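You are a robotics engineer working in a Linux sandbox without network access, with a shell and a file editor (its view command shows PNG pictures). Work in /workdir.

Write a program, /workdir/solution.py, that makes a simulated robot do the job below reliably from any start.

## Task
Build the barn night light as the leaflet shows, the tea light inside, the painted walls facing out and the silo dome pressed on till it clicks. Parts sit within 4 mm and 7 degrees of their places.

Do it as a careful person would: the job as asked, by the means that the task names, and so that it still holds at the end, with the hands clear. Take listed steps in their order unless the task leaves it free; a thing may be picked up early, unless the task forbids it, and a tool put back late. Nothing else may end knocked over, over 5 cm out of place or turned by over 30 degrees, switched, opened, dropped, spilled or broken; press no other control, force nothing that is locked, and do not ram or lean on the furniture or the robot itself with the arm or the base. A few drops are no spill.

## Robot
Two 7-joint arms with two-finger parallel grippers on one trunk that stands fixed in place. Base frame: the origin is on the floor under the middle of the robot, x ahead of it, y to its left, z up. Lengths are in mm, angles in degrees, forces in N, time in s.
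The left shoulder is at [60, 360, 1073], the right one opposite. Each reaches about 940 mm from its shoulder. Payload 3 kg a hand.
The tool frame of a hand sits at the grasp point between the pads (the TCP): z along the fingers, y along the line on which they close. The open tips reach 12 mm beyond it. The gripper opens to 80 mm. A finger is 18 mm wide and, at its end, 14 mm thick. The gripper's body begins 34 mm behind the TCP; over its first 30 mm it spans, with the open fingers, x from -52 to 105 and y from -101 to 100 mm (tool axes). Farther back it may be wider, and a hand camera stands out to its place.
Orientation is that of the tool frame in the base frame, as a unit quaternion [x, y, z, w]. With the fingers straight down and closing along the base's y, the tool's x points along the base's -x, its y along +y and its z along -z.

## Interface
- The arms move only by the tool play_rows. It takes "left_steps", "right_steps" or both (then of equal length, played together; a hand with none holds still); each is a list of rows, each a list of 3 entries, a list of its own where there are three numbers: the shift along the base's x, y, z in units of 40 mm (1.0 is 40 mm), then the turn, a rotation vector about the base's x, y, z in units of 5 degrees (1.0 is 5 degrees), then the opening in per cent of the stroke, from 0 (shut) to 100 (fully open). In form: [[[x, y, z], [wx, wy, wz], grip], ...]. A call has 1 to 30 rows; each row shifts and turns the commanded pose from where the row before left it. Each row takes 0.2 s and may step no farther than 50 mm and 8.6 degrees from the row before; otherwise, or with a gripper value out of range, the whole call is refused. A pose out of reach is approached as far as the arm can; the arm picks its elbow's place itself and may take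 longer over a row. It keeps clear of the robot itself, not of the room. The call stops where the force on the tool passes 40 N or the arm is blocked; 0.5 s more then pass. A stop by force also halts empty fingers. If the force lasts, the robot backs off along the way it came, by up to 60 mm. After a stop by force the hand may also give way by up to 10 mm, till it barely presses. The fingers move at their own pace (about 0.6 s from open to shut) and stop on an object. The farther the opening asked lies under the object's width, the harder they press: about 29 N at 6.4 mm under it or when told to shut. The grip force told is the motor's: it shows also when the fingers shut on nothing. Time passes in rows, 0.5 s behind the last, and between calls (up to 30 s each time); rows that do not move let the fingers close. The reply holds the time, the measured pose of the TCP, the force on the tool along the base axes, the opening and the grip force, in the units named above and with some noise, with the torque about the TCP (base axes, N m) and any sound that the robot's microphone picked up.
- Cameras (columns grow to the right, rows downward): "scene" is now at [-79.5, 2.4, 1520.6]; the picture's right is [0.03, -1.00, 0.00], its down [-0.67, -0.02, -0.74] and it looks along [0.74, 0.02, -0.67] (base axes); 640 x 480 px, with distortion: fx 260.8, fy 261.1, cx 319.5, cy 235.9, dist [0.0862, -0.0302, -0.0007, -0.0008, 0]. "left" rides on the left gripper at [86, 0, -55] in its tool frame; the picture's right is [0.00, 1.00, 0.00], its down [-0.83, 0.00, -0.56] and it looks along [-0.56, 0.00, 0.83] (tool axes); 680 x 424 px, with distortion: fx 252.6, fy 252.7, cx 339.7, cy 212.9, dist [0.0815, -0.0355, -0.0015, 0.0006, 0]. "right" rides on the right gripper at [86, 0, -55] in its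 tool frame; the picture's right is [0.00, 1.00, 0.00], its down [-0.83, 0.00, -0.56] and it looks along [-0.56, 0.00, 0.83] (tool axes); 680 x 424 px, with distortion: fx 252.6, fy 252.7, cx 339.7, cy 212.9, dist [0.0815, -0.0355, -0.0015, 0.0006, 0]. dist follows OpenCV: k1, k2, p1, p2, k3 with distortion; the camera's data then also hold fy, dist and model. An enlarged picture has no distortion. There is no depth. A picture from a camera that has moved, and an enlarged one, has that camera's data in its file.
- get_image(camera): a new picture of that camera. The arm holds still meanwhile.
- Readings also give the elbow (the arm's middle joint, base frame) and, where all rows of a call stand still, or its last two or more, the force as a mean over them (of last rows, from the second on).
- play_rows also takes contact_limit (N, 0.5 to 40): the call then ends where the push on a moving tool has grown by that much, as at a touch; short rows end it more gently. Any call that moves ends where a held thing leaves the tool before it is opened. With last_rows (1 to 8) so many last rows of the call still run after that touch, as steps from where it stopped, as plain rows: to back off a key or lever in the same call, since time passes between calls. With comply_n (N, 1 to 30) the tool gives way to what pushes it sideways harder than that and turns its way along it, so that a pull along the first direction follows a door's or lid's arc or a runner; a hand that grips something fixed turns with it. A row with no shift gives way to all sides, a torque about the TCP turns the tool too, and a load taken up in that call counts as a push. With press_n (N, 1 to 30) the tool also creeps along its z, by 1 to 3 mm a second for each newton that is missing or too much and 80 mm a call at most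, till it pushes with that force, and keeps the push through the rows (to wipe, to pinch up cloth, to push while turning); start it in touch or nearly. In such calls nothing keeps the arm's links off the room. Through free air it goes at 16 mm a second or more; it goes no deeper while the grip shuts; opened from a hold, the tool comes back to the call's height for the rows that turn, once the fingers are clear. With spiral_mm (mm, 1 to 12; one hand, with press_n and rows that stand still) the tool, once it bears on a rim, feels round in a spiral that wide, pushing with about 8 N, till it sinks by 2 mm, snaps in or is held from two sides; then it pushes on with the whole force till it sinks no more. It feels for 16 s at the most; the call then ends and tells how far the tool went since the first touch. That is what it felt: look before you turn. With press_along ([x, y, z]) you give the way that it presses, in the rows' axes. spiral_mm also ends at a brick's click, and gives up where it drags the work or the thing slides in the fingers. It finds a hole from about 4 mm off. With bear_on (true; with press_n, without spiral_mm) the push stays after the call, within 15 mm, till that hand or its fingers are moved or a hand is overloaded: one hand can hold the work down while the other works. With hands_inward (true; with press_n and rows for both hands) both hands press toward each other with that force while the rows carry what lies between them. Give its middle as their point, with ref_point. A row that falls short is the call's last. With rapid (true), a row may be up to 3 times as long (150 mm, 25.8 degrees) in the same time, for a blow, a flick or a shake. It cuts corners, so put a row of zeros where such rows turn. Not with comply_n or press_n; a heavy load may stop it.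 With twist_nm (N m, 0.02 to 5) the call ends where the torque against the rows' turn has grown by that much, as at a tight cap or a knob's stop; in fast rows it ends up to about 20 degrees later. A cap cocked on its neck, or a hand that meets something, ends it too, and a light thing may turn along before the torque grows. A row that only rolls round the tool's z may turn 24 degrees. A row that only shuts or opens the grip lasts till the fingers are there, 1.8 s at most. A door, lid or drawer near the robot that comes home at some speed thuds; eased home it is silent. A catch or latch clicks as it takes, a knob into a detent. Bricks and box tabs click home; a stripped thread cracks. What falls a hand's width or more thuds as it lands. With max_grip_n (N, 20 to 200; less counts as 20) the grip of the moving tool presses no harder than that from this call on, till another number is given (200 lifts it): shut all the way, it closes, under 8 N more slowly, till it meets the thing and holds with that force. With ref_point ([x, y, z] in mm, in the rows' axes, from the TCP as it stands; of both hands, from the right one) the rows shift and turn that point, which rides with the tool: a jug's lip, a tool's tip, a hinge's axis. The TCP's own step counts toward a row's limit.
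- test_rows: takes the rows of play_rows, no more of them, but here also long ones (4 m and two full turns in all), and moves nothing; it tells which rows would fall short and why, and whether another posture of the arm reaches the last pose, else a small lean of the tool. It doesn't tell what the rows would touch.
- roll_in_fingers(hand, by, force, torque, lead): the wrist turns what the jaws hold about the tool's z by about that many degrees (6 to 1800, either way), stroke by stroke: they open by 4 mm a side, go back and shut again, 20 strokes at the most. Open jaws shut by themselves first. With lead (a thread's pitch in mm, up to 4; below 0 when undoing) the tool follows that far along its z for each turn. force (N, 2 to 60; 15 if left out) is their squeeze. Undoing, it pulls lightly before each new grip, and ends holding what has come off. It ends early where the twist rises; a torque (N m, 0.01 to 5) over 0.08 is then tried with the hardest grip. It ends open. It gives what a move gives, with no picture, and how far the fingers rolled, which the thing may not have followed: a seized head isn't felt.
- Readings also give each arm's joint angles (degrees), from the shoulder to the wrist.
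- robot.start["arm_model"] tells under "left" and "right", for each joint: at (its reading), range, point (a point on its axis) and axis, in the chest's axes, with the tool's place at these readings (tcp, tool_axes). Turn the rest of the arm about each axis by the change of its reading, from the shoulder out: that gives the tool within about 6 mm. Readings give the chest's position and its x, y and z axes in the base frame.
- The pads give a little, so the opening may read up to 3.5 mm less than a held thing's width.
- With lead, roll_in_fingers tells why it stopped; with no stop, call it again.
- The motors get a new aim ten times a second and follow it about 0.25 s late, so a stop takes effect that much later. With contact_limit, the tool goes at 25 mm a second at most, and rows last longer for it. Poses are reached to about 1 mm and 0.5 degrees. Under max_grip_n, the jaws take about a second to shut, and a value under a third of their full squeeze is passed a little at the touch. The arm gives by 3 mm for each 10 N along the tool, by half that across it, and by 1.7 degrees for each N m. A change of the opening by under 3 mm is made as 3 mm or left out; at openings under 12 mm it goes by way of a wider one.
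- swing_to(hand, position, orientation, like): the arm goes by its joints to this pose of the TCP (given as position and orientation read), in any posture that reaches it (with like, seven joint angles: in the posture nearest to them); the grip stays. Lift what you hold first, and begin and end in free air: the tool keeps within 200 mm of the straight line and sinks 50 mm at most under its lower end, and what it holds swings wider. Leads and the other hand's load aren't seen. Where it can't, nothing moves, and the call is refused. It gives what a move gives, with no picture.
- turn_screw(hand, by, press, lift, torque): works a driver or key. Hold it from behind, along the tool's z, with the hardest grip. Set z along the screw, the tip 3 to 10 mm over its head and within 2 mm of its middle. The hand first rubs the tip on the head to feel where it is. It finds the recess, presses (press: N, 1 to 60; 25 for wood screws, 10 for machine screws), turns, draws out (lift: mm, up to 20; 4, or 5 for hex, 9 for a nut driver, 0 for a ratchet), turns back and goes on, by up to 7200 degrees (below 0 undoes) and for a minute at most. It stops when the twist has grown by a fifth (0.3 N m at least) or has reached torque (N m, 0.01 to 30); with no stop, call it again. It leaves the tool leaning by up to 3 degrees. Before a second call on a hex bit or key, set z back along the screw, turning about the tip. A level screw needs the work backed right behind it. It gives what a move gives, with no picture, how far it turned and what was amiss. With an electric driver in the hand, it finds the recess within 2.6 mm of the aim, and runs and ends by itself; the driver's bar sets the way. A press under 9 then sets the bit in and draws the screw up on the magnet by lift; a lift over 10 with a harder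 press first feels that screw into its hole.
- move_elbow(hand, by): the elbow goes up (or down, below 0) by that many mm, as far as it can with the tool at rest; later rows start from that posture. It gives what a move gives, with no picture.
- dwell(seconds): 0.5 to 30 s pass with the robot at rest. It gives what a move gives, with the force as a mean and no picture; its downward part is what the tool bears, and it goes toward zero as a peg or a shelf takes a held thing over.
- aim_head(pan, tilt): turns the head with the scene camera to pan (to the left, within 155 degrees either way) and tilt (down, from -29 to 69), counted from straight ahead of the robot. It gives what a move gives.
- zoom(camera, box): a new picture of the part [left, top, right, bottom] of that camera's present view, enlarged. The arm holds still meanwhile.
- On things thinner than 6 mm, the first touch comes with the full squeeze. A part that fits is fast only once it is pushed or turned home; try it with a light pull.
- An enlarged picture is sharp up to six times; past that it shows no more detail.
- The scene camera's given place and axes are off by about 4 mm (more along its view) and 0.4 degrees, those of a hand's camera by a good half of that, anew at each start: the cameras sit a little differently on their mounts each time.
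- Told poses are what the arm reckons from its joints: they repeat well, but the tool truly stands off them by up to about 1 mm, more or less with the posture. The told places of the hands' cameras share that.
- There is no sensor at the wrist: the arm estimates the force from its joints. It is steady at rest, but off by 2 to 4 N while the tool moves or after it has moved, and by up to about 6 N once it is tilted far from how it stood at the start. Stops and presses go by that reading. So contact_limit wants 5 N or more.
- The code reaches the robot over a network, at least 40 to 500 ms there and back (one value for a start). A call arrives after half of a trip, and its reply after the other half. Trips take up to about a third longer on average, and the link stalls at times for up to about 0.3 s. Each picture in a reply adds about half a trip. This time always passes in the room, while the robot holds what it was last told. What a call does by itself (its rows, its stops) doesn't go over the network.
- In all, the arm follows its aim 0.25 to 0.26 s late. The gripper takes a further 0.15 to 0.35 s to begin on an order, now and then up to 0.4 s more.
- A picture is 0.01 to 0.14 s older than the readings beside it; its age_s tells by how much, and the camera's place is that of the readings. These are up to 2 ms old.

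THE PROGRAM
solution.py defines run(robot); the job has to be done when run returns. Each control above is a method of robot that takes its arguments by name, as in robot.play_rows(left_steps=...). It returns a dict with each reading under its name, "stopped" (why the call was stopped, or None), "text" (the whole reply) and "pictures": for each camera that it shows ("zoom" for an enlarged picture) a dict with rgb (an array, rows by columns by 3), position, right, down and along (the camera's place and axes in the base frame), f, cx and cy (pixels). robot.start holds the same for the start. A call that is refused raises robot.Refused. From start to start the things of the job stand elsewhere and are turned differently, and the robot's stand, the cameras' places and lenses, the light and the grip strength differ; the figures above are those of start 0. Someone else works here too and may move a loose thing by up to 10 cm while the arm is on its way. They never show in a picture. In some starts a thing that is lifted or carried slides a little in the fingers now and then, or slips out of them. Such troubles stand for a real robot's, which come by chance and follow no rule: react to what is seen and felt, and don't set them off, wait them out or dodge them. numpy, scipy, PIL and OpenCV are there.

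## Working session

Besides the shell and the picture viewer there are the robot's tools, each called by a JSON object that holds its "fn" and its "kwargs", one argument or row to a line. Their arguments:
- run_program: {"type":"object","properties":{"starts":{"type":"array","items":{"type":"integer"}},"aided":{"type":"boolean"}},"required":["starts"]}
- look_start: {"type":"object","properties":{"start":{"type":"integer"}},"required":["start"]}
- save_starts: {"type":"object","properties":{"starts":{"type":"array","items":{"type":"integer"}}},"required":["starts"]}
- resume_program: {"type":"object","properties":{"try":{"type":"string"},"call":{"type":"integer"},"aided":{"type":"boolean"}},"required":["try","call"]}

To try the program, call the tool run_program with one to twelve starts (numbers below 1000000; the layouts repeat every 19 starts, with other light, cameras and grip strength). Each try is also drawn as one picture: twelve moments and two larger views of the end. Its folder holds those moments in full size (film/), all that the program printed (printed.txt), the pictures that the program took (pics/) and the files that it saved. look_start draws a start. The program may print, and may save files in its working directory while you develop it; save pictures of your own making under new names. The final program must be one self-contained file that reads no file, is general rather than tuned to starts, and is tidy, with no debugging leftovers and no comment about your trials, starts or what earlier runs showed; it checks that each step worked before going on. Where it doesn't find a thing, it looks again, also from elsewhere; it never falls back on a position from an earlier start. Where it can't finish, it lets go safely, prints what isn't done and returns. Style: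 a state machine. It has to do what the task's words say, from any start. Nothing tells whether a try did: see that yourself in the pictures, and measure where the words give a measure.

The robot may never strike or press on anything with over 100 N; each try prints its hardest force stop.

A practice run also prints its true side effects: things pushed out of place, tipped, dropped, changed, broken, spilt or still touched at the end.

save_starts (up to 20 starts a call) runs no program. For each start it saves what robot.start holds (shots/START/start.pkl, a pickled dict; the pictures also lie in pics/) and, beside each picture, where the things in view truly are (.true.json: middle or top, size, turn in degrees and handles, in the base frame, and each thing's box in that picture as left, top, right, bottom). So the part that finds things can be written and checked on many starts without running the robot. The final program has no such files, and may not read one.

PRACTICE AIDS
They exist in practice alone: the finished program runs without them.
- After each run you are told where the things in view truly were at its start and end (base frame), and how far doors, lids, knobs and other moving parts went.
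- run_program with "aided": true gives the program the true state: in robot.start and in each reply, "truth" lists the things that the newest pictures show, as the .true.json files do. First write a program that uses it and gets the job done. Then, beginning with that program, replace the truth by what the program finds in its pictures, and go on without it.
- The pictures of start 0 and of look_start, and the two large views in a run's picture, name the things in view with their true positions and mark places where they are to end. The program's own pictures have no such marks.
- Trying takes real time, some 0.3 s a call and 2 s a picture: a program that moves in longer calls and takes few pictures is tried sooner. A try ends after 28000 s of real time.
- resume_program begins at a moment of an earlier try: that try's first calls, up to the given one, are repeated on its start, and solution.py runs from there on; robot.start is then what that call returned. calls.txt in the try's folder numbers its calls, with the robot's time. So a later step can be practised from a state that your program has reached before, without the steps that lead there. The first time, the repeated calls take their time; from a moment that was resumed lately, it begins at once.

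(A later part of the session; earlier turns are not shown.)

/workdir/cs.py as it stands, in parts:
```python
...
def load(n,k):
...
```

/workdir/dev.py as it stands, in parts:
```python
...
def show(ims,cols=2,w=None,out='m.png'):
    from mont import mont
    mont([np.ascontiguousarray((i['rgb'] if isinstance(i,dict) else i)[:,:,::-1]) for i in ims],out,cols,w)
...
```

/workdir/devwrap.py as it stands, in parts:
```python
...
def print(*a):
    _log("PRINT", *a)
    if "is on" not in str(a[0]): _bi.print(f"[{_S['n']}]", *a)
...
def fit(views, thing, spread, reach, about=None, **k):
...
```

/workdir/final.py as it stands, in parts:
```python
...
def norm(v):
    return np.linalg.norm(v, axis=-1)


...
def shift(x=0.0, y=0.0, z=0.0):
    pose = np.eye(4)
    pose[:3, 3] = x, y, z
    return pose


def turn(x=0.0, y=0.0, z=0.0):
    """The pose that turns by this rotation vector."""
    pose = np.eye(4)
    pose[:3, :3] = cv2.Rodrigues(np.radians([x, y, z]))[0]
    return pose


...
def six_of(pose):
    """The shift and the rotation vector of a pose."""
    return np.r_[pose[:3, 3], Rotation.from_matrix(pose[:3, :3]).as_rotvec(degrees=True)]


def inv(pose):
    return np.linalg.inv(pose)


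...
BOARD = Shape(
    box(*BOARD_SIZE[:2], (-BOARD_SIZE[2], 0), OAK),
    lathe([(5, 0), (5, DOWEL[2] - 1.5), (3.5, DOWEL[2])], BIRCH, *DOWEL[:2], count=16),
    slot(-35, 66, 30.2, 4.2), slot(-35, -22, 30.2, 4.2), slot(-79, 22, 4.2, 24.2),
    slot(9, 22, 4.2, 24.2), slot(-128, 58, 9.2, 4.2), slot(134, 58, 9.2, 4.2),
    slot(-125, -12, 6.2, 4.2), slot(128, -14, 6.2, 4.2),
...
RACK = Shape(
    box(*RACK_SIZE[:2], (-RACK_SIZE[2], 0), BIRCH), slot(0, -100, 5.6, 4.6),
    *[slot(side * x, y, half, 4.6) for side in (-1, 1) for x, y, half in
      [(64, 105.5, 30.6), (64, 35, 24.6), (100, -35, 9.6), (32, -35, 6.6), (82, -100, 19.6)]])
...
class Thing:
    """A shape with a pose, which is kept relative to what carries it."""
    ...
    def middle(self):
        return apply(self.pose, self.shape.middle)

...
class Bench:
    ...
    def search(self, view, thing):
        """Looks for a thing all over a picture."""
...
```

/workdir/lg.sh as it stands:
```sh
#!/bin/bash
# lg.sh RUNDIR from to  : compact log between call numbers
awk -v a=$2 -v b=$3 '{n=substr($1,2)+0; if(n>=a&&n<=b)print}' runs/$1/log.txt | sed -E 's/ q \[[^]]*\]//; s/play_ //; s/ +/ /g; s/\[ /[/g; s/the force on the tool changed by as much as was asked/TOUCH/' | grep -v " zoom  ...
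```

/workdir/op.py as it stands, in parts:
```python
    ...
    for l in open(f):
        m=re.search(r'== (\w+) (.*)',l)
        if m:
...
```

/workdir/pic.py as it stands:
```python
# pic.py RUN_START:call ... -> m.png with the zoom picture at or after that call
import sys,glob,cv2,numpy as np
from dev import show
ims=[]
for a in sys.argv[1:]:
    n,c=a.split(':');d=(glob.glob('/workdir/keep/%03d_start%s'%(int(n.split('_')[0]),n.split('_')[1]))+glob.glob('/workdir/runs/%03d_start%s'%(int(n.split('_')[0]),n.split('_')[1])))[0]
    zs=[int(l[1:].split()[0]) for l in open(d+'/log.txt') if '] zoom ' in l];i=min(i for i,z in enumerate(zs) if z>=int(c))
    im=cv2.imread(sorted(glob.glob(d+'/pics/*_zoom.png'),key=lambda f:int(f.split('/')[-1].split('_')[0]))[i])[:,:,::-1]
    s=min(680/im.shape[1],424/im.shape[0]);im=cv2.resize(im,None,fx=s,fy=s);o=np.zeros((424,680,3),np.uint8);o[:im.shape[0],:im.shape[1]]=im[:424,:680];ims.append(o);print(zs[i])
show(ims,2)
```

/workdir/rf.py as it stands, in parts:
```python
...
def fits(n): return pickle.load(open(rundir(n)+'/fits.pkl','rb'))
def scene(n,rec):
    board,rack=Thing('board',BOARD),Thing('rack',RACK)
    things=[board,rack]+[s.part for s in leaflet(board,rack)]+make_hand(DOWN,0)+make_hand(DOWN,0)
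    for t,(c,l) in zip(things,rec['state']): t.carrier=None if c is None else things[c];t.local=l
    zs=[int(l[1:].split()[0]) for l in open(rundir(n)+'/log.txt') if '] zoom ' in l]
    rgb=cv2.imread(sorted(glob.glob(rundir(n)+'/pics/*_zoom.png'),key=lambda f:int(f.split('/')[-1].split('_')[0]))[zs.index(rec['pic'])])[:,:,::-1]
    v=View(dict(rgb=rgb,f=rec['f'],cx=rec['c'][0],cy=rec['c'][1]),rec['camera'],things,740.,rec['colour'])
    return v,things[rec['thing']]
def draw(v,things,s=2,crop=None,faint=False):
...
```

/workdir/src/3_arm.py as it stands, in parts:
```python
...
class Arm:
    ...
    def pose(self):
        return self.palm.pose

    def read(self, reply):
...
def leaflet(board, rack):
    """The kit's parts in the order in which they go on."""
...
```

View /workdir/m.png

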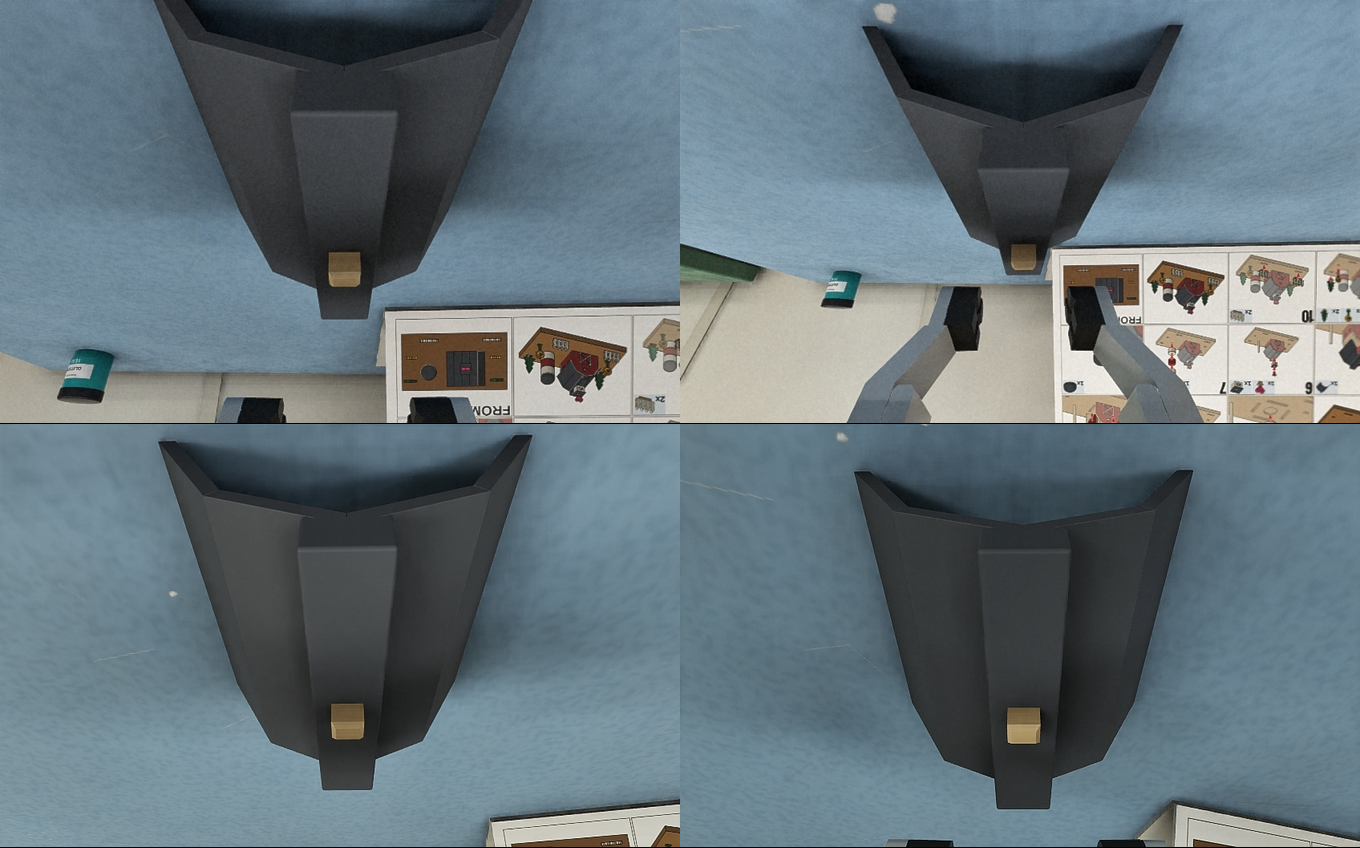

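```bash
cd /workdir; export OMP_NUM_THREADS=1; ./lg.sh 026_start35 41 44 170 | grep -v "zoom\|fit#"; for d in keep/019* keep/021* keep/023* keep/026*; do grep -A6 -m1 "== pick roof" $d/log.txt | grep -m1 -o "roof 0\.[0-9]*"; done | tr '\n' ' ' | sed 's/roof//g'; cat > t20.py <<'E'
from rf import *
ims=[]
for n,k in (('26_38',149),('26_33',180),('26_35',164),('26_38',159)):
    rec=fits(n)[k];v,t=scene(n,rec);m=fit([v],t,rec['spread'],rec['reach'],rec['about']);a=t.pose
    if len(ims)<2: ims.append(draw(v,[t],1))
    m2=fit([v],t,(1,1,1,.3,.3,1),2);print(m,m2,six_of(inv(a)@t.pose))
show(ims,2)
E
python t20.py
```

```text
[42 91] l 19 [0.4 -0.1 -10.7] 9.0 -> [844.8, 44.3, 777.5] F [0.2, -0.4, 3.2] o 34.4 g 17.1 
[42 91] == release tea light
[43 92] odd {'stops so far': '1, the hardest at 40 N'}
[43 92] l 2 [0 0 0] -> [843.7, 43.8, 776.1] F [-0.5, 1.4, 1.8] o 46.4 g 0.0 stops so far: 1, the hardest at 40 N | stopped in row 2 (left hand): the force on the tool pas
[44 95] odd {'stops so far': '1, the hardest at 40 N'}
[44 95] l 9 [0. 0.1 60. ] -> [843.8, 44.3, 836.4] F [0.4, 2.0, -0.3] o 46.4 g 0.0 stops so far: 1, the hardest at 40 N
[44 95] == check tea light
 0.80  0.64  0.82  0.86  0.86  0.69  0.85  0.68  0.79  0.89  0.84  0.66  0.83  0.86  0.76  0.66  0.63  0.64  0.64  0.44  0.05  0.49  0.07  0.87  0.37  0.88  0.82  0.85  0.63  0.79  0.60 Match(share=0.37249283667621774, count=349, least=np.float64(0.3329376880392448)) Match(share=0.8189655172413793, count=348, least=np.float64(0.7232286749342427)) [ 0.15 -1.57  1.84 -0.17 -0.02  0.15]
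Match(share=0.4397905759162304, count=382, least=np.float64(0.3699836525963404)) Match(share=0.7597911227154047, count=383, least=np.float64(0.5707672261786985)) [ 0.01 -1.06  1.53 -0.16  0.03  0.08]
Match(share=0.4894179894179894, count=378, least=np.float64(0.29990416460838587)) Match(share=0.8157894736842105, count=380, least=np.float64(0.7083072933038563)) [-0.05 -0.87  1.64 -0.15  0.07  0.08]
Match(share=0.5137254901960784, count=510, least=np.float64(0.36918478891757023)) Match(share=0.8313725490196079, count=510, least=np.float64(0.7424377551436895)) [ 0.36 -2.09  1.24 -0.27 -0.04  0.51]
```

View /workdir/m.png

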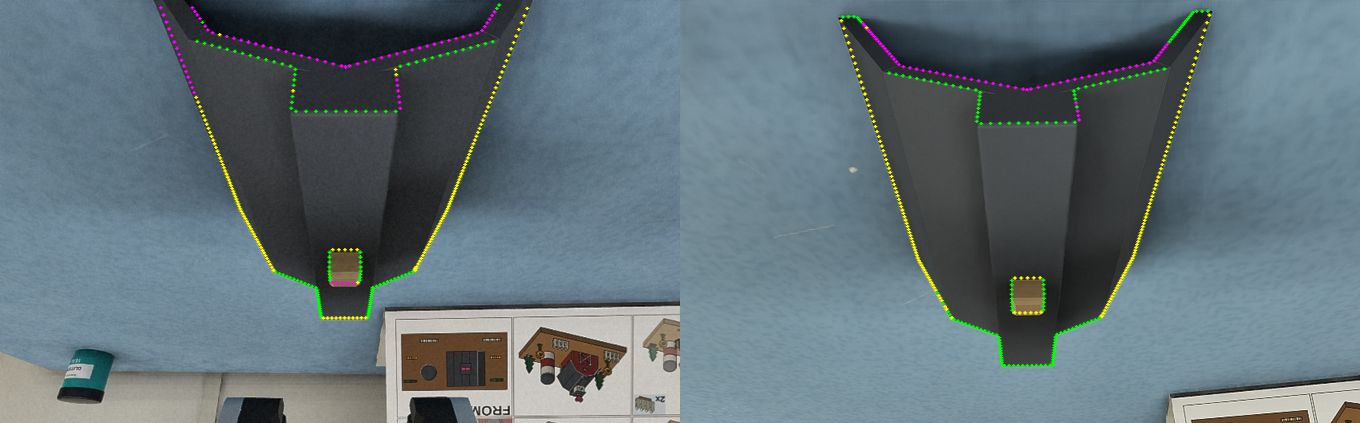

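```bash
cd /workdir; export OMP_NUM_THREADS=1; cat > t20.py <<'E'
from rf import *
import re,collections
D=collections.defaultdict(list)
for d in sorted(glob.glob('keep/02[136]*')):
    n=d[6:].replace('_start','_');F=fits(n);st=None
    for l in open(d+'/log.txt'):
        m=re.search(r'== (\w+)',l)
        if m: st=m[1]
        m=re.search(r'fit#(\d+) (roof|cupola|dome|tea light|red ring|lower white ring) .*true-err',l)
        if m and st=='pick':
            rec=F[int(m[1])];v,t=scene(n,rec)
            if abs(t.pose[2,3]-740)>.01 or t.pose[2,2]<.999 or rec['reach']==2: continue
            a=t.pose;m1=fit([v],t,rec['spread'],rec['reach'],rec['about']);b=t.pose;t.pose=a
            s=list(rec['spread']);s[2]=1;m2=fit([v],t,s,rec['reach'],rec['about'])
            if max(m1.share,m2.share)>.3: D[m[2]].append((m1.share,m2.share,t.pose[2,3]-740,norm((t.pose-b)[:2,3])))
for k,v in D.items():
    v=np.array(v);print(k,len(v),'low',np.sort(v[:,0])[:4],np.sort(v[:,1])[:4],'dz %.2f+-%.2f'%(v[:,2].mean(),v[:,2].std()),'dxy max %.1f'%v[:,3].max())
E
python t20.py; for s in 33 43 37 44; do grep -B3 "PRINT Trouble: the cupola" runs/026_start$s/log.txt | grep fit# | cut -c1-170; done
```

```text
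tea light 72 low [0.74 0.75 0.78 0.81] [0.71 0.78 0.82 0.82] dz -0.20+-0.30 dxy max 1.4
cupola 12 low [0.92 0.93 0.94 0.96] [0.92 0.94 0.95 0.96] dz -0.36+-0.22 dxy max 0.8
roof 60 low [0.37 0.37 0.39 0.4 ] [0.69 0.7  0.71 0.71] dz 0.81+-0.43 dxy max 1.7
lower white ring 6 low [0.85 0.92 0.93 0.94] [0.83 0.9  0.9  0.92] dz 0.53+-0.14 dxy max 0.4
[89 190]   fit#92 cupola 0.00/169/0.00 [ 0. -0.  0.  0.  0. -0.] @ [609.91 106.81 740.03] -89.8 
[89 190]   fit#93 cupola 0.00/139/0.00 [0. 0. 0. 0. 0. 0.] @ [609.91 106.81 740.03] -179.8 
[105 234]   fit#95 cupola 0.00/177/0.00 [ 0. -0.  0.  0.  0. -0.] @ [633.77 151.48 740.03] -101.9 
[105 234]   fit#96 cupola 0.00/139/0.00 [-0. -0.  0.  0.  0. -0.] @ [633.77 151.48 740.03] -11.9 
[71 143]   fit#78 cupola 0.72/169/0.66 [0.19 1.06 0.   0.   0.   0.27] @ [671.01 118.35 740.03] -23.6 true-err [0.01 1.35 0.03] -89.6 tilt 0
[71 143]   fit#79 cupola 1.00/139/0.98 [-0.03 -0.04  0.    0.    0.    0.01] @ [670.99 118.31 740.03] -113.5 true-err [-0.01  1.31  0.03] 0.5 tilt 0
[90 210]   fit#96 cupola 0.63/168/0.56 [ 0.43  0.02  0.    0.    0.   -0.51] @ [650.75 105.98 740.03] -159.0 true-err [ 0.75 -1.02  0.03] -90.0 tilt 0
[90 210]   fit#97 cupola 0.96/137/0.94 [-0.01  0.    0.    0.    0.   -0.  ] @ [650.74 105.98 740.03] -69.0 true-err [ 0.74 -1.02  0.03] 0.0 tilt 0
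```

```bash
cd /workdir; ./lg.sh 026_start40 262 305 175 | grep -v "zoom\|move_\|swing\|aim_h\|ring\|dome\|cupola\|rack\|pine\|fence\|sunfl\|heart"
```

```text
[264 601] fit#187 board 0.94/529/0.93 [-1.13 -1.98 0. 0. 0. 0.1 ] @ [635.98 33.96 762. ] -91.6 true-err [-1.02 -2.04 0. ] 0.4 tilt 0
[264 601] fit#189 roof 0.85/454/0.72 [-0.01 -0.01 0. 0. 0. -0.03] @ [890.52 -310.31 740. ] -77.1 true-err [-0.48 -0.31 0. ] -0.1 tilt 0
[264 601] == choose roof
[264 601] == pick roof
[264 601] plan right [-0. -1.2 64.29 15.69 -15.69 89. ] 0 0
[265 606] r 20 [459.4 209.4 -185.7] -> [889.3, -310.4, 863.6] F [1.1, 0.9, -2.0] o 34.0 g 0.0 
[266 606] fit#195 roof 0.82/384/0.74 [0.58 -0.65 0. 0. 0. 0.09] @ [891.1 -310.97 740. ] -77.0 true-err [0.1 -0.97 0. ] -0.0 tilt 0
[267 609] r 6 [0.6 -0.7 -29.1] -> [890.1, -311.4, 835.4] F [-1.1, 1.1, -1.1] o 34.0 g 0.2 
[268 609] fit#196 roof 0.75/405/0.61 [-0.08 -0.26 0. 0. 0. 0.02] @ [891.02 -311.23 740. ] -77.0 true-err [0.02 -1.23 0. ] 0.0 tilt 0
[269 612] r 11 [-0.1 0.1 -26.8] 9.0 -> [890.1, -311.6, 808.7] F [-0.1, 1.7, -1.1] o 34.0 g 0.0 
[270 613] r 4 [-0.1 0.1 -4.1] 9.0 -> [890.0, -311.5, 804.8] F [0.2, 1.5, -0.8] o 34.0 g 0.1 
[271 615] r 2 [0 0 0] -> [889.9, -311.5, 804.6] F [0.7, 1.1, 0.0] o 21.6 g 31.3 
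[272 617] r 6 [0. -0.1 14.1] -> [889.9, -311.3, 818.3] F [0.4, 0.4, -3.6] o 21.0 g 31.4 
[272 617] SLIP roof tool-frame [5.48 1.14 12.59] at [890.0, -310.0, 777.0] tilt 0 yaw -77.0
[272 617] == carry roof
[273 619] r 8 [0. 0.2 136.4] -> [889.7, -311.1, 954.7] F [2.5, 1.0, -0.8] o 9.0 g 31.8 
[273 619] SLIP roof tool-frame [1. -0.16 3.25] at [890.0, -310.0, 910.0] tilt 0 yaw -77.0
[274 623] r 17 [-232.1 379.6 0. ] -> [657.8, 68.4, 954.9] F [-1.4, 2.3, -2.4] o 9.0 g 32.2 
[275 625] r 5 [0. 0. -38.3] -> [657.9, 68.5, 916.4] F [0.1, 0.6, -2.3] o 9.0 g 32.1 
[275 625] == insert roof
[275 625] PRINT Trouble: the roof has slipped out
[275 625] == recover roof
[276 626] r 2 [0 0 0] -> [657.9, 68.5, 916.5] F [-0.1, 0.6, -1.1] o 32.0 g 0.1 
[277 629] r 8 [0.1 0. 60. ] -> [658.0, 68.3, 976.4] F [1.3, 2.1, -1.1] o 32.0 g 0.1 
[277 629] == survey roof
[278 634] r 23 [-227.9 -588.4 73.5] -> [429.4, -520.2, 1049.8] F [0.1, 1.4, -1.5] o 32.0 g 0.0 
[281 637] fit#197 board 0.58/530/0.46 [0.08 0.34 0. 0. 0. -0. ] @ [636.06 34.3 762. ] -91.6 true-err [-0.94 -1.7 0. ] 0.4 tilt 0
[281 637] == seek roof
[282 642] l 20 [195.3 -493.5 -60.1] -> [625.6, 25.6, 989.3] F [-1.8, 0.8, 0.3] o 80.0 g 0.0 
[285 648] l 19 [5.9 88.4 0. ] -> [631.7, 114.9, 990.2] F [-0.2, -0.6, -0.8] o 80.0 g 0.0 
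[287 652] l 15 [68.5 -10.8 0. ] -> [699.2, 103.9, 989.9] F [-1.2, 0.1, -1.3] o 80.0 g 0.1 
[288 652] fit#204 board 0.30/1731/0.25 [-1.27 1.1 0. 0. 0. -0.05] @ [637.19 35.54 762. ] -91.6 true-err [0.19 -0.46 0. ] 0.4 tilt 0
[288 652] best#213 roof True 0.93/1880 @ [659.39 70.24 848.48] tilt 0 true-err [0.39 0.24 0.48] -0.6 tilt 0 off 
[288 652] best#214 roof True 0.93/1880 @ [659.39 70.24 848.48] tilt 0 true-err [0.39 0.24 0.48] -0.6 tilt 0 off 
[288 652] cpu 13.6
[288 652] == check roof
[289 673] r 23 [229.2 583. -119.4] -> [631.0, -7.9, 945.7] F [-0.4, 1.1, -3.0] o 32.0 g 0.0 right hand out of reach, approached as far as the arm can: row 20 (row 20: the arm 
[290 673] fit#215 board 0.68/261/0.55 [1.25 1.18 -0.49 0. 0. -0.1 ] @ [637.31 35.48 761.51] -91.7 true-err [0.31 -0.52 -0.49] 0.3 tilt 0
[290 673] fit#216 roof 0.94/223/0.91 [0.68 -0.46 -1.37 0.47 0.4 -0.42] @ [660.23 70.72 809.62] -92.1 true-err [0.91 0.48 -1.38] -1.1 tilt 0
[290 673] PRINT The roof is on.
[290 673] == choose roof
[290 673] plan right [0. 0.37 24.98 -4.71 4.71 89.91] 0 0
[291 679] l 24 [-269.7 416. 60. ] -> [429.8, 520.5, 1050.5] F [0.8, -1.4, -2.1] o 80.0 g 0.1 
[294 686] r 15 [-40.8 -351.5 -20.9] -> [590.3, -359.6, 924.1] F [-1.7, 0.7, -0.5] o 46.0 g 0.0 
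[295 688] r 8 [0. 0. -99.7] -> [590.6, -358.8, 824.2] F [-0.2, 0.9, -0.1] o 46.0 g 0.0 
[297 690] r 6 [2.6 -1.3 -35.7] -> [592.6, -360.2, 788.7] F [-0.7, 0.7, -0.9] o 46.0 g 0.2 
[299 693] r 8 [0.1 -0.1 -20. ] 9.0 -> [593.4, -360.5, 768.6] F [0.4, 0.6, -0.3] o 46.0 g 0.1 
[300 694] r 4 [-0.1 0. -3.9] 9.0 -> [593.1, -360.5, 764.9] F [0.0, 0.2, -2.5] o 46.0 g 0.1 
[301 696] r 2 [0 0 0] -> [593.0, -360.1, 764.9] F [0.4, 0.5, -0.4] o 33.6 g 32.1 
[302 698] r 6 [0. 0.2 13.9] -> [592.8, -359.9, 777.9] F [-0.1, -0.5, -1.9] o 33.6 g 31.5 
[303 700] r 8 [-0.2 0.2 158.1] -> [592.2, -359.9, 936.8] F [-0.3, 0.4, -2.9] o 33.6 g 31.9 
[304 704] r 17 [67.2 430. 3.7] -> [660.4, 70.2, 940.7] F [-1.2, 1.7, -0.4] o 33.6 g 32.7 
[305 704] fit#221 board 0.75/278/0.73 [0.03 -0.23 -0.43 0. 0. 0.04] @ [637.34 35.25 761.57] -91.6 true-err [0.34 -0.75 -0.43] 0.4 tilt 0
[305 704] fit#222 roof 0.96/298/0.94 [0.38 -0.42 0.7 -0.53 -0.25 0.53] @ [659.8 70.14 810.38] -91.6 true-err [0.83 0.05 -0.62] -0.6 tilt 0
```

```bash
cd /workdir; export OMP_NUM_THREADS=1; cat > t20.py <<'E'
from rf import *
last=None
for rec in fits('26_40'):
    g=[(q['centre'],q['tilt']) for q in rec['truth'] if 'gable' in q['name'] and q['centre'][1]<200 and q['centre'][0]<680]
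    if g and g!=last: print(rec['pic'],g);last=g
E
python t20.py; grep -n "front gable" runs/026_start40/log.txt | grep -v "== " | cut -c1-175 | tail -5; python pic.py 26_40:288 26_40:540
```

```text
194 [([616.0, 71.0, 806.0], 0)]
281 [([611.0, 72.0, 807.0], 5)]
261:[117 279]   fit#104 front gable 0.90/327/0.70 [ 0.73  0.23  0.69  0.14 -0.48 -0.3 ] @ [743.3   -1.28 803.79] -89.2 true-err [-0.08 -1.12  0.28] -0.2 tilt 0
265:[119 282]   fit#106 front gable 0.84/327/0.57 [ 0.21 -0.09  0.04 -0.07 -0.04 -0.09] @ [742.72  -0.91 776.49] -89.3 true-err [ 0.38 -0.73 -0.01] -0.3 tilt 0
266:[119 282]   fit#107 front gable 0.86/327/0.61 [ 0.26 -0.1   1.31 -0.07 -0.05 -0.1 ] @ [742.71  -0.97 776.48] -89.3 true-err [ 0.38 -0.78 -0.02] -0.3 tilt 0
275:[124 294]   fit#109 front gable 0.91/565/0.88 [ 0.05 -0.02 -0.03 -0.01  0.2   0.21] @ [742.38  -0.21 762.56] -88.8 true-err [ 0.34 -0.37  1.06] 0.2 tilt 0
276:[124 294] PRINT The front gable is on.
288
540
```

View /workdir/m.png

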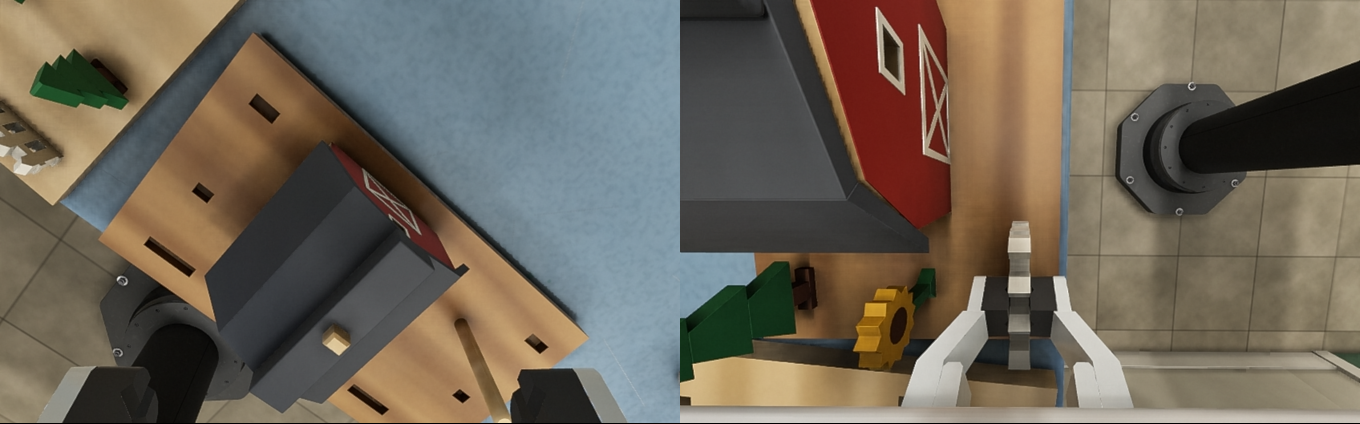

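```bash
cd /workdir; export OMP_NUM_THREADS=1; cat offs.py | head -30; python offs.py 023 | cut -c1-250; python offs.py 026 | cut -c1-250; grep -c SLIP runs/026*/log.txt | tr '\n' ' '; grep -h SAG runs/026*/log.txt | wc -l
```

```text
import sys,glob,re,numpy as np
n=0
for d in sorted(glob.glob('/workdir/keep/%03d_*'%int(sys.argv[1]))):
    z=0
    for l in open(d+'/log.txt'):
        if ' route ' in l: r=re.sub(r' +',' ',l.split('route ')[1].split(' > ')[0]);z=0
        if '] zoom' in l: z+=1
        if 'best#' in l and ' off [' in l and 'dome' not in l:
            o=np.array(l.split(' off [')[1].strip(']\n').split(),float);n+=1
            m=re.search(r'best#\d+ (.*?) (True|False) (\S+)',l)
            if np.linalg.norm(o[:3])>2.5 or np.linalg.norm(o[3:])>3 or float(m[3][:4])<.68: print(d.split('start')[1],l.split()[0],m[1],r,m[2][0],m[3],z,np.round(o,1),re.sub(r' +',' ',l.split('true-err')[-1].split('tilt')[0])[:30])
print(n)
12 [681 left pine l w40 @[ 0 3 16] z[-0. -0.9 -0.5] c2.6 T 0.76/303 2 [ 1.8 -1.7 -1.6  1.   0.3  0.7]  [-0.63 -2.55 -0.15] -0.4 
12 [697 left pine r w8 @[ 0 0 -1] z[-0.7 0. 0.7] c1.8 T 0.89/512 3 [-0.9  0.9  2.2 -0.3  0.3 -1.7]  [ 1.18 -0.2 0.52] -3.5 
12 [777 left fence r w56 @[0 0 3] z[-0. -1. 0.3] c3.1 T 0.92/766 3 [-0.1 -0.3  2.7  0.3 -0.6 -0.8]  [0.57 0.9 1.03] -0.0 
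12 [862 right fence r w8 @[ 0 0 -1] z[-0.3 0. 1. ] c1.8 T 0.89/889 3 [ 0.3  1.   2.6  0.5  0.2 -0.3]  [ 0.12 1.02 -0.5 ] -0.2 
13 [294 left wall l w8 @[31 0 46] z[-1. 0. -0.] c0.4 T 0.87/960 3 [ 2.2 -0.4 -3.4 -0.2 -4.1 -0.1]  [ 0.53 -1.17 0.02] 0.1 
3 [289 right wall r w8 @[-30 0 10] z[ 0.7 -0. 0.7] c1.7 T 0.93/491 2 [ 0.8  0.6  2.4 -0.1  0.8 -0. ]  [0.22 1.06 0.2 ] -0.6 
3 [828 left fence r w8 @[ 0 0 -1] z[0. 0. 1.] c1.8 T 0.90/745 3 [0.3 0.5 3.3 0.1 0.2 0.1]  [ 0.09 1.65 -0.03] -3.3 
5 [357 right wall r w8 @[31 0 46] z[-1. 0. -0.] c1.7 T 0.91/938 3 [-2.2 -0.3  1.7  0.1  0.2 -0.1]  [0. 1.77 0.86] 0.1 
5 [684 left sunflower r w30 @[ 0 0 42] z[-0. -0.7 0.7] c3.1 T 0.77/338 3 [-0.9 -1.   3.1  0.2  0.2 -0.4]  [-0.26 1.47 -0.04] 0.3 
5 [823 right pine r w24 @[ 0 5 53] z[-0. -1. -0.3] c1.8 T 0.89/644 3 [ 1.3 -2.8 -2.2 -0.5 -0.2 -0.2]  [-0.08 1.17 0.59] 0.7 
5 [973 left fence r w56 @[ 0 0 23] z[0. 0.9 0.5] c2.3 T 0.71/750 3 [ 0.   1.6  3.7  1.2 -0.9 -0.4]  [0.11 1.19 0.92] 0.8 
6 [204 back gable l w60 @[ 0 -4 -11] z[0. 1. 0.3] c2.3 T 0.95/1736 3 [-1.2  1.3 -0.2 -8.1 -0.2 -0.2]  [-0.35 -0.93 0.58] 0.6 
6 [724 left sunflower r w8 @[ 0 0 -1] z[ 0.7 -0. 0.7] c2.0 T 0.88/238 2 [ 1.8  0.8  7.5 -0.2  5.8 -0.2]  [-0.97 2.48 0.98] -0.7 
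53
0
runs/026_start33/log.txt:0 runs/026_start34/log.txt:0 runs/026_start35/log.txt:0 runs/026_start36/log.txt:0 runs/026_start37/log.txt:0 runs/026_start38/log.txt:0 runs/026_start39/log.txt:9 runs/026_start40/log.txt:4 runs/026_start41/log.txt:0 runs/026_start42/log.txt:0 runs/026_start43/log.txt:0 runs/026_start44/log.txt:0 4
```

```bash
cd /workdir; export OMP_NUM_THREADS=1; cat > judge.py <<'E'
# built parts that were off their place in any truth after they were declared on
from rf import *
import re
b=Thing('b',BOARD,None,np.eye(4));S=leaflet(b,Thing('r',RACK))
for s in S: s.part.carrier,s.part.local=s.base,s.seat
for d in sorted(glob.glob('keep/%03d_*'%int(sys.argv[1]))):
    on={m[2]:int(m[1]) for m in re.finditer(r'\[(\d+) \d+\] PRINT The (.*) is on',open(d+'/log.txt').read())};bad={};seen=set()
    for rec in pickle.load(open(d+'/fits.pkl','rb')):
        q=[q for q in rec['truth'] or [] if 'board' in q['name']]
        if not q or rec['pic'] in seen: continue
        seen.add(rec['pic']);b.local=shift(*q[0]['centre'][:2],762)@turn(z=q[0]['yaw'])
        for s in S:
            if on.get(s.part.name,1e9)<=rec['pic']:
                c=[(norm(s.part.middle()-q['centre']),q['tilt']) for q in rec['truth'] if s.part.name.split()[-1] in q['name']]
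                if c and min(c)[0]<25:
                    e,t=min(c);t=min(t,180-t)
                    if e>3 or t>3: bad[s.part.name]=(bad.get(s.part.name,(rec['pic'],))[0],round(float(e),1),t)
                    else: bad.pop(s.part.name,None)
    if bad: print(d[5:],len(on),bad)
E
for r in 019 021 023 026; do python judge.py $r; done; grep -h "SLIP\|SAG\|route\|PRINT Tr" runs/026_start39/log.txt | cut -c1-150
```

```text
023_start2 16 {'back gable': (589, 4.7, 5)}
023_start7 1 {'tea light': (100, 1.9, 7)}
023_start9 18 {'left wall': (286, 8.5, 0)}
026_start40 18 {'front gable': (281, 4.6, 5)}
[113 228]   SLIP cupola tool-frame [-0.39 -0.87  4.23] at [796.0, -457.0, 900.0] tilt 0 yaw -90.0
[118 238]   SAG 4.1
[243 510]   SLIP cupola tool-frame [ 93.14  19.74 142.82] at [702.0, -436.0, 756.0] tilt 83 yaw -161.0
[243 510] PRINT Trouble: stopped in row 6 (right hand): the held thing left the tool; the commanded pose is now the measured one
[263 556]   route r w28 @[ 0  7 14] z[ 0. -1.  0.] c1.5 > l w34 @[ 0  0 22] z[ 0.   0.2 -1. ] c0.7
[272 581]   route r w28 @[ 0  7 14] z[ 0. -1.  0.] c1.5 > l w34 @[ 0  0 22] z[ 0.   0.2 -1. ] c0.7
[438 925]   SLIP left sunflower tool-frame [ 25.77  39.2  211.01] at [724.0, 323.0, 782.0] tilt 0 yaw -75.0
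[438 925] PRINT Trouble: stopped in row 4 (left hand): the held thing left the tool; the commanded pose is now the measured one
[484 1071]   route l w8 @[ 7  0 45] z[-1.  0. -0.] c0.5 > r w8 @[ 0  0 -1] z[0.9 0.  0.5] c2.0 > l w8 @[ 0  0 42] z[ 0.1  0.  -1. ] c0.3
[494 1111]   route l w8 @[ 7  0 45] z[-1.  0. -0.] c0.5 > r w8 @[ 0  0 -1] z[0.9 0.  0.5] c2.0 > l w8 @[ 0  0 42] z[ 0.1  0.  -1. ] c0.3
[509 1152]   route r w8 @[ 0  0 -1] z[0.9 0.  0.5] c2.0 > l w8 @[ 0  0 42] z[ 0.1  0.  -1. ] c0.3
[510 1158]   SLIP left sunflower tool-frame [-1.08 -0.63  4.5 ] at [701.0, 3.0, 1085.0] tilt 63 yaw 90.0
[524 1197]   SLIP left sunflower tool-frame [24.9   0.3   6.41] at [639.0, 150.0, 994.0] tilt 0 yaw -95.0
[526 1200]   SLIP left sunflower tool-frame [10.25  0.85 49.11] at [639.0, 157.0, 790.0] tilt 13 yaw -96.0
[526 1200] PRINT Trouble: stopped in row 9 (left hand): the held thing left the tool; the commanded pose is now the measured one
[615 1392]   SLIP left pine tool-frame [-92.25  -1.13 222.55] at [817.0, 380.0, 771.0] tilt 92 yaw 29.0
[615 1392] PRINT Trouble: stopped in row 8 (left hand): the held thing left the tool; the commanded pose is now the measured one
[635 1444]   route l w23 @[ 0 -7 53] z[0. 1. 0.] c6.6 > r w8 @[ 0  0 -1] z[-0.9  0.   0.5] c1.8 > l w8 @[ 0  0 60] z[ 0.  0. -1.] c0.0
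[644 1471]   route l w23 @[ 0 -7 53] z[0. 1. 0.] c6.6 > r w8 @[ 0  0 -1] z[-0.9  0.   0.5] c1.8 > l w8 @[ 0  0 60] z[ 0.  0. -1.] c0.0
[661 1518]   route r w8 @[ 0  0 -1] z[-0.9  0.   0.5] c1.8 > l w8 @[ 0  0 60] z[ 0.  0. -1.] c0.0
[662 1519]   SLIP left pine tool-frame [10.17  0.09 10.82] at [706.0, 1.0, 1078.0] tilt 111 yaw 129.0
[680 1569]   SLIP left pine tool-frame [-30.05   0.23   9.68] at [707.0, 145.0, 1002.0] tilt 0 yaw 84.0
```

```bash
cd /workdir; export OMP_NUM_THREADS=1; grep "left wall" keep/023_start9/log.txt | grep -v "== " | cut -c1-190 | tail -7; grep "PRINT" keep/023_start2/log.txt | cut -c1-80 | awk -F'[][ ]' '$2>200 && $2<600' | tr '\n' ';' | sed 's/PRINT//g'; cat > t20.py <<'E'
from rf import *
last=None
for rec in fits('23_2'):
    g=[(q['centre'],q['tilt']) for q in rec['truth'] if 'gable' in q['name'] and q['centre'][1]<200 and q['centre'][0]>680]
    if g and g!=last and rec['pic']>200: print(rec['pic'],g);last=g
E
python t20.py
```

```text
[276 682]   fit#243 left wall 0.67/206/0.40 [ 0.18  0.28  1.41 -0.22 -0.    0.03] @ [677.3  125.8  848.53] 174.7 true-err [ -0.74  -0.16 -11.97] -0.3 tilt 180
[278 686]   fit#245 left wall 0.72/224/0.06 [ 0.04  0.01 -0.06 -0.12 -0.16  0.  ] @ [676.36 125.89 828.58] 174.3 true-err [-0.79 -0.04 -3.93] 0.3 tilt 180
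[278 686]   fit#246 left wall 0.84/218/0.49 [ 0.08  0.15 -0.33 -0.19 -0.03  0.11] @ [676.28 125.97 825.47] 174.4 true-err [-0.81  0.06 -7.03] 0.4 tilt 180
[278 686]   fit#247 left wall 0.78/218/0.43 [ 0.27  0.2   2.11 -0.19 -0.11  0.14] @ [676.56 125.98 824.91] 174.4 true-err [-0.56  0.08 -7.59] 0.4 tilt 180
[278 686]   fit#248 left wall 0.68/207/0.43 [ 0.06  0.08  1.13 -0.18 -0.06 -0.01] @ [676.29 125.88 820.93] 174.3 true-err [ -0.81  -0.03 -11.57] 0.3 tilt 180
[286 711]   fit#250 left wall 0.72/359/0.50 [ 0.16 -0.1   2.1   0.59  1.44  0.03] @ [676.7  125.65 764.11] 174.6 true-err [-1.84 -0.02 -6.4 ] 0.6 tilt 180
[286 711] PRINT The left wall is on.
[254 554]  The back gable is on.;[267 578]  Trouble: INJECT left wall;[279 600]  Trouble: there is no way to move the left wall;[322 727]  The left wall is on.;[336 756]  Trouble: INJECT right wall;[458 1130]  Trouble: cannot find the right wall;[568 1506]  Trouble: cannot find the right wall;[570 1517]  Not done: right wall, roof, cupola, heart, lower white ring, re;202 [([742.0, 0.0, 806.0], 0)]
246 [([709.0, 71.0, 847.0], 0)]
248 [([709.0, 71.0, 821.0], 0)]
254 [([709.0, 71.0, 806.0], 0)]
589 [([714.0, 71.0, 807.0], 5)]
```

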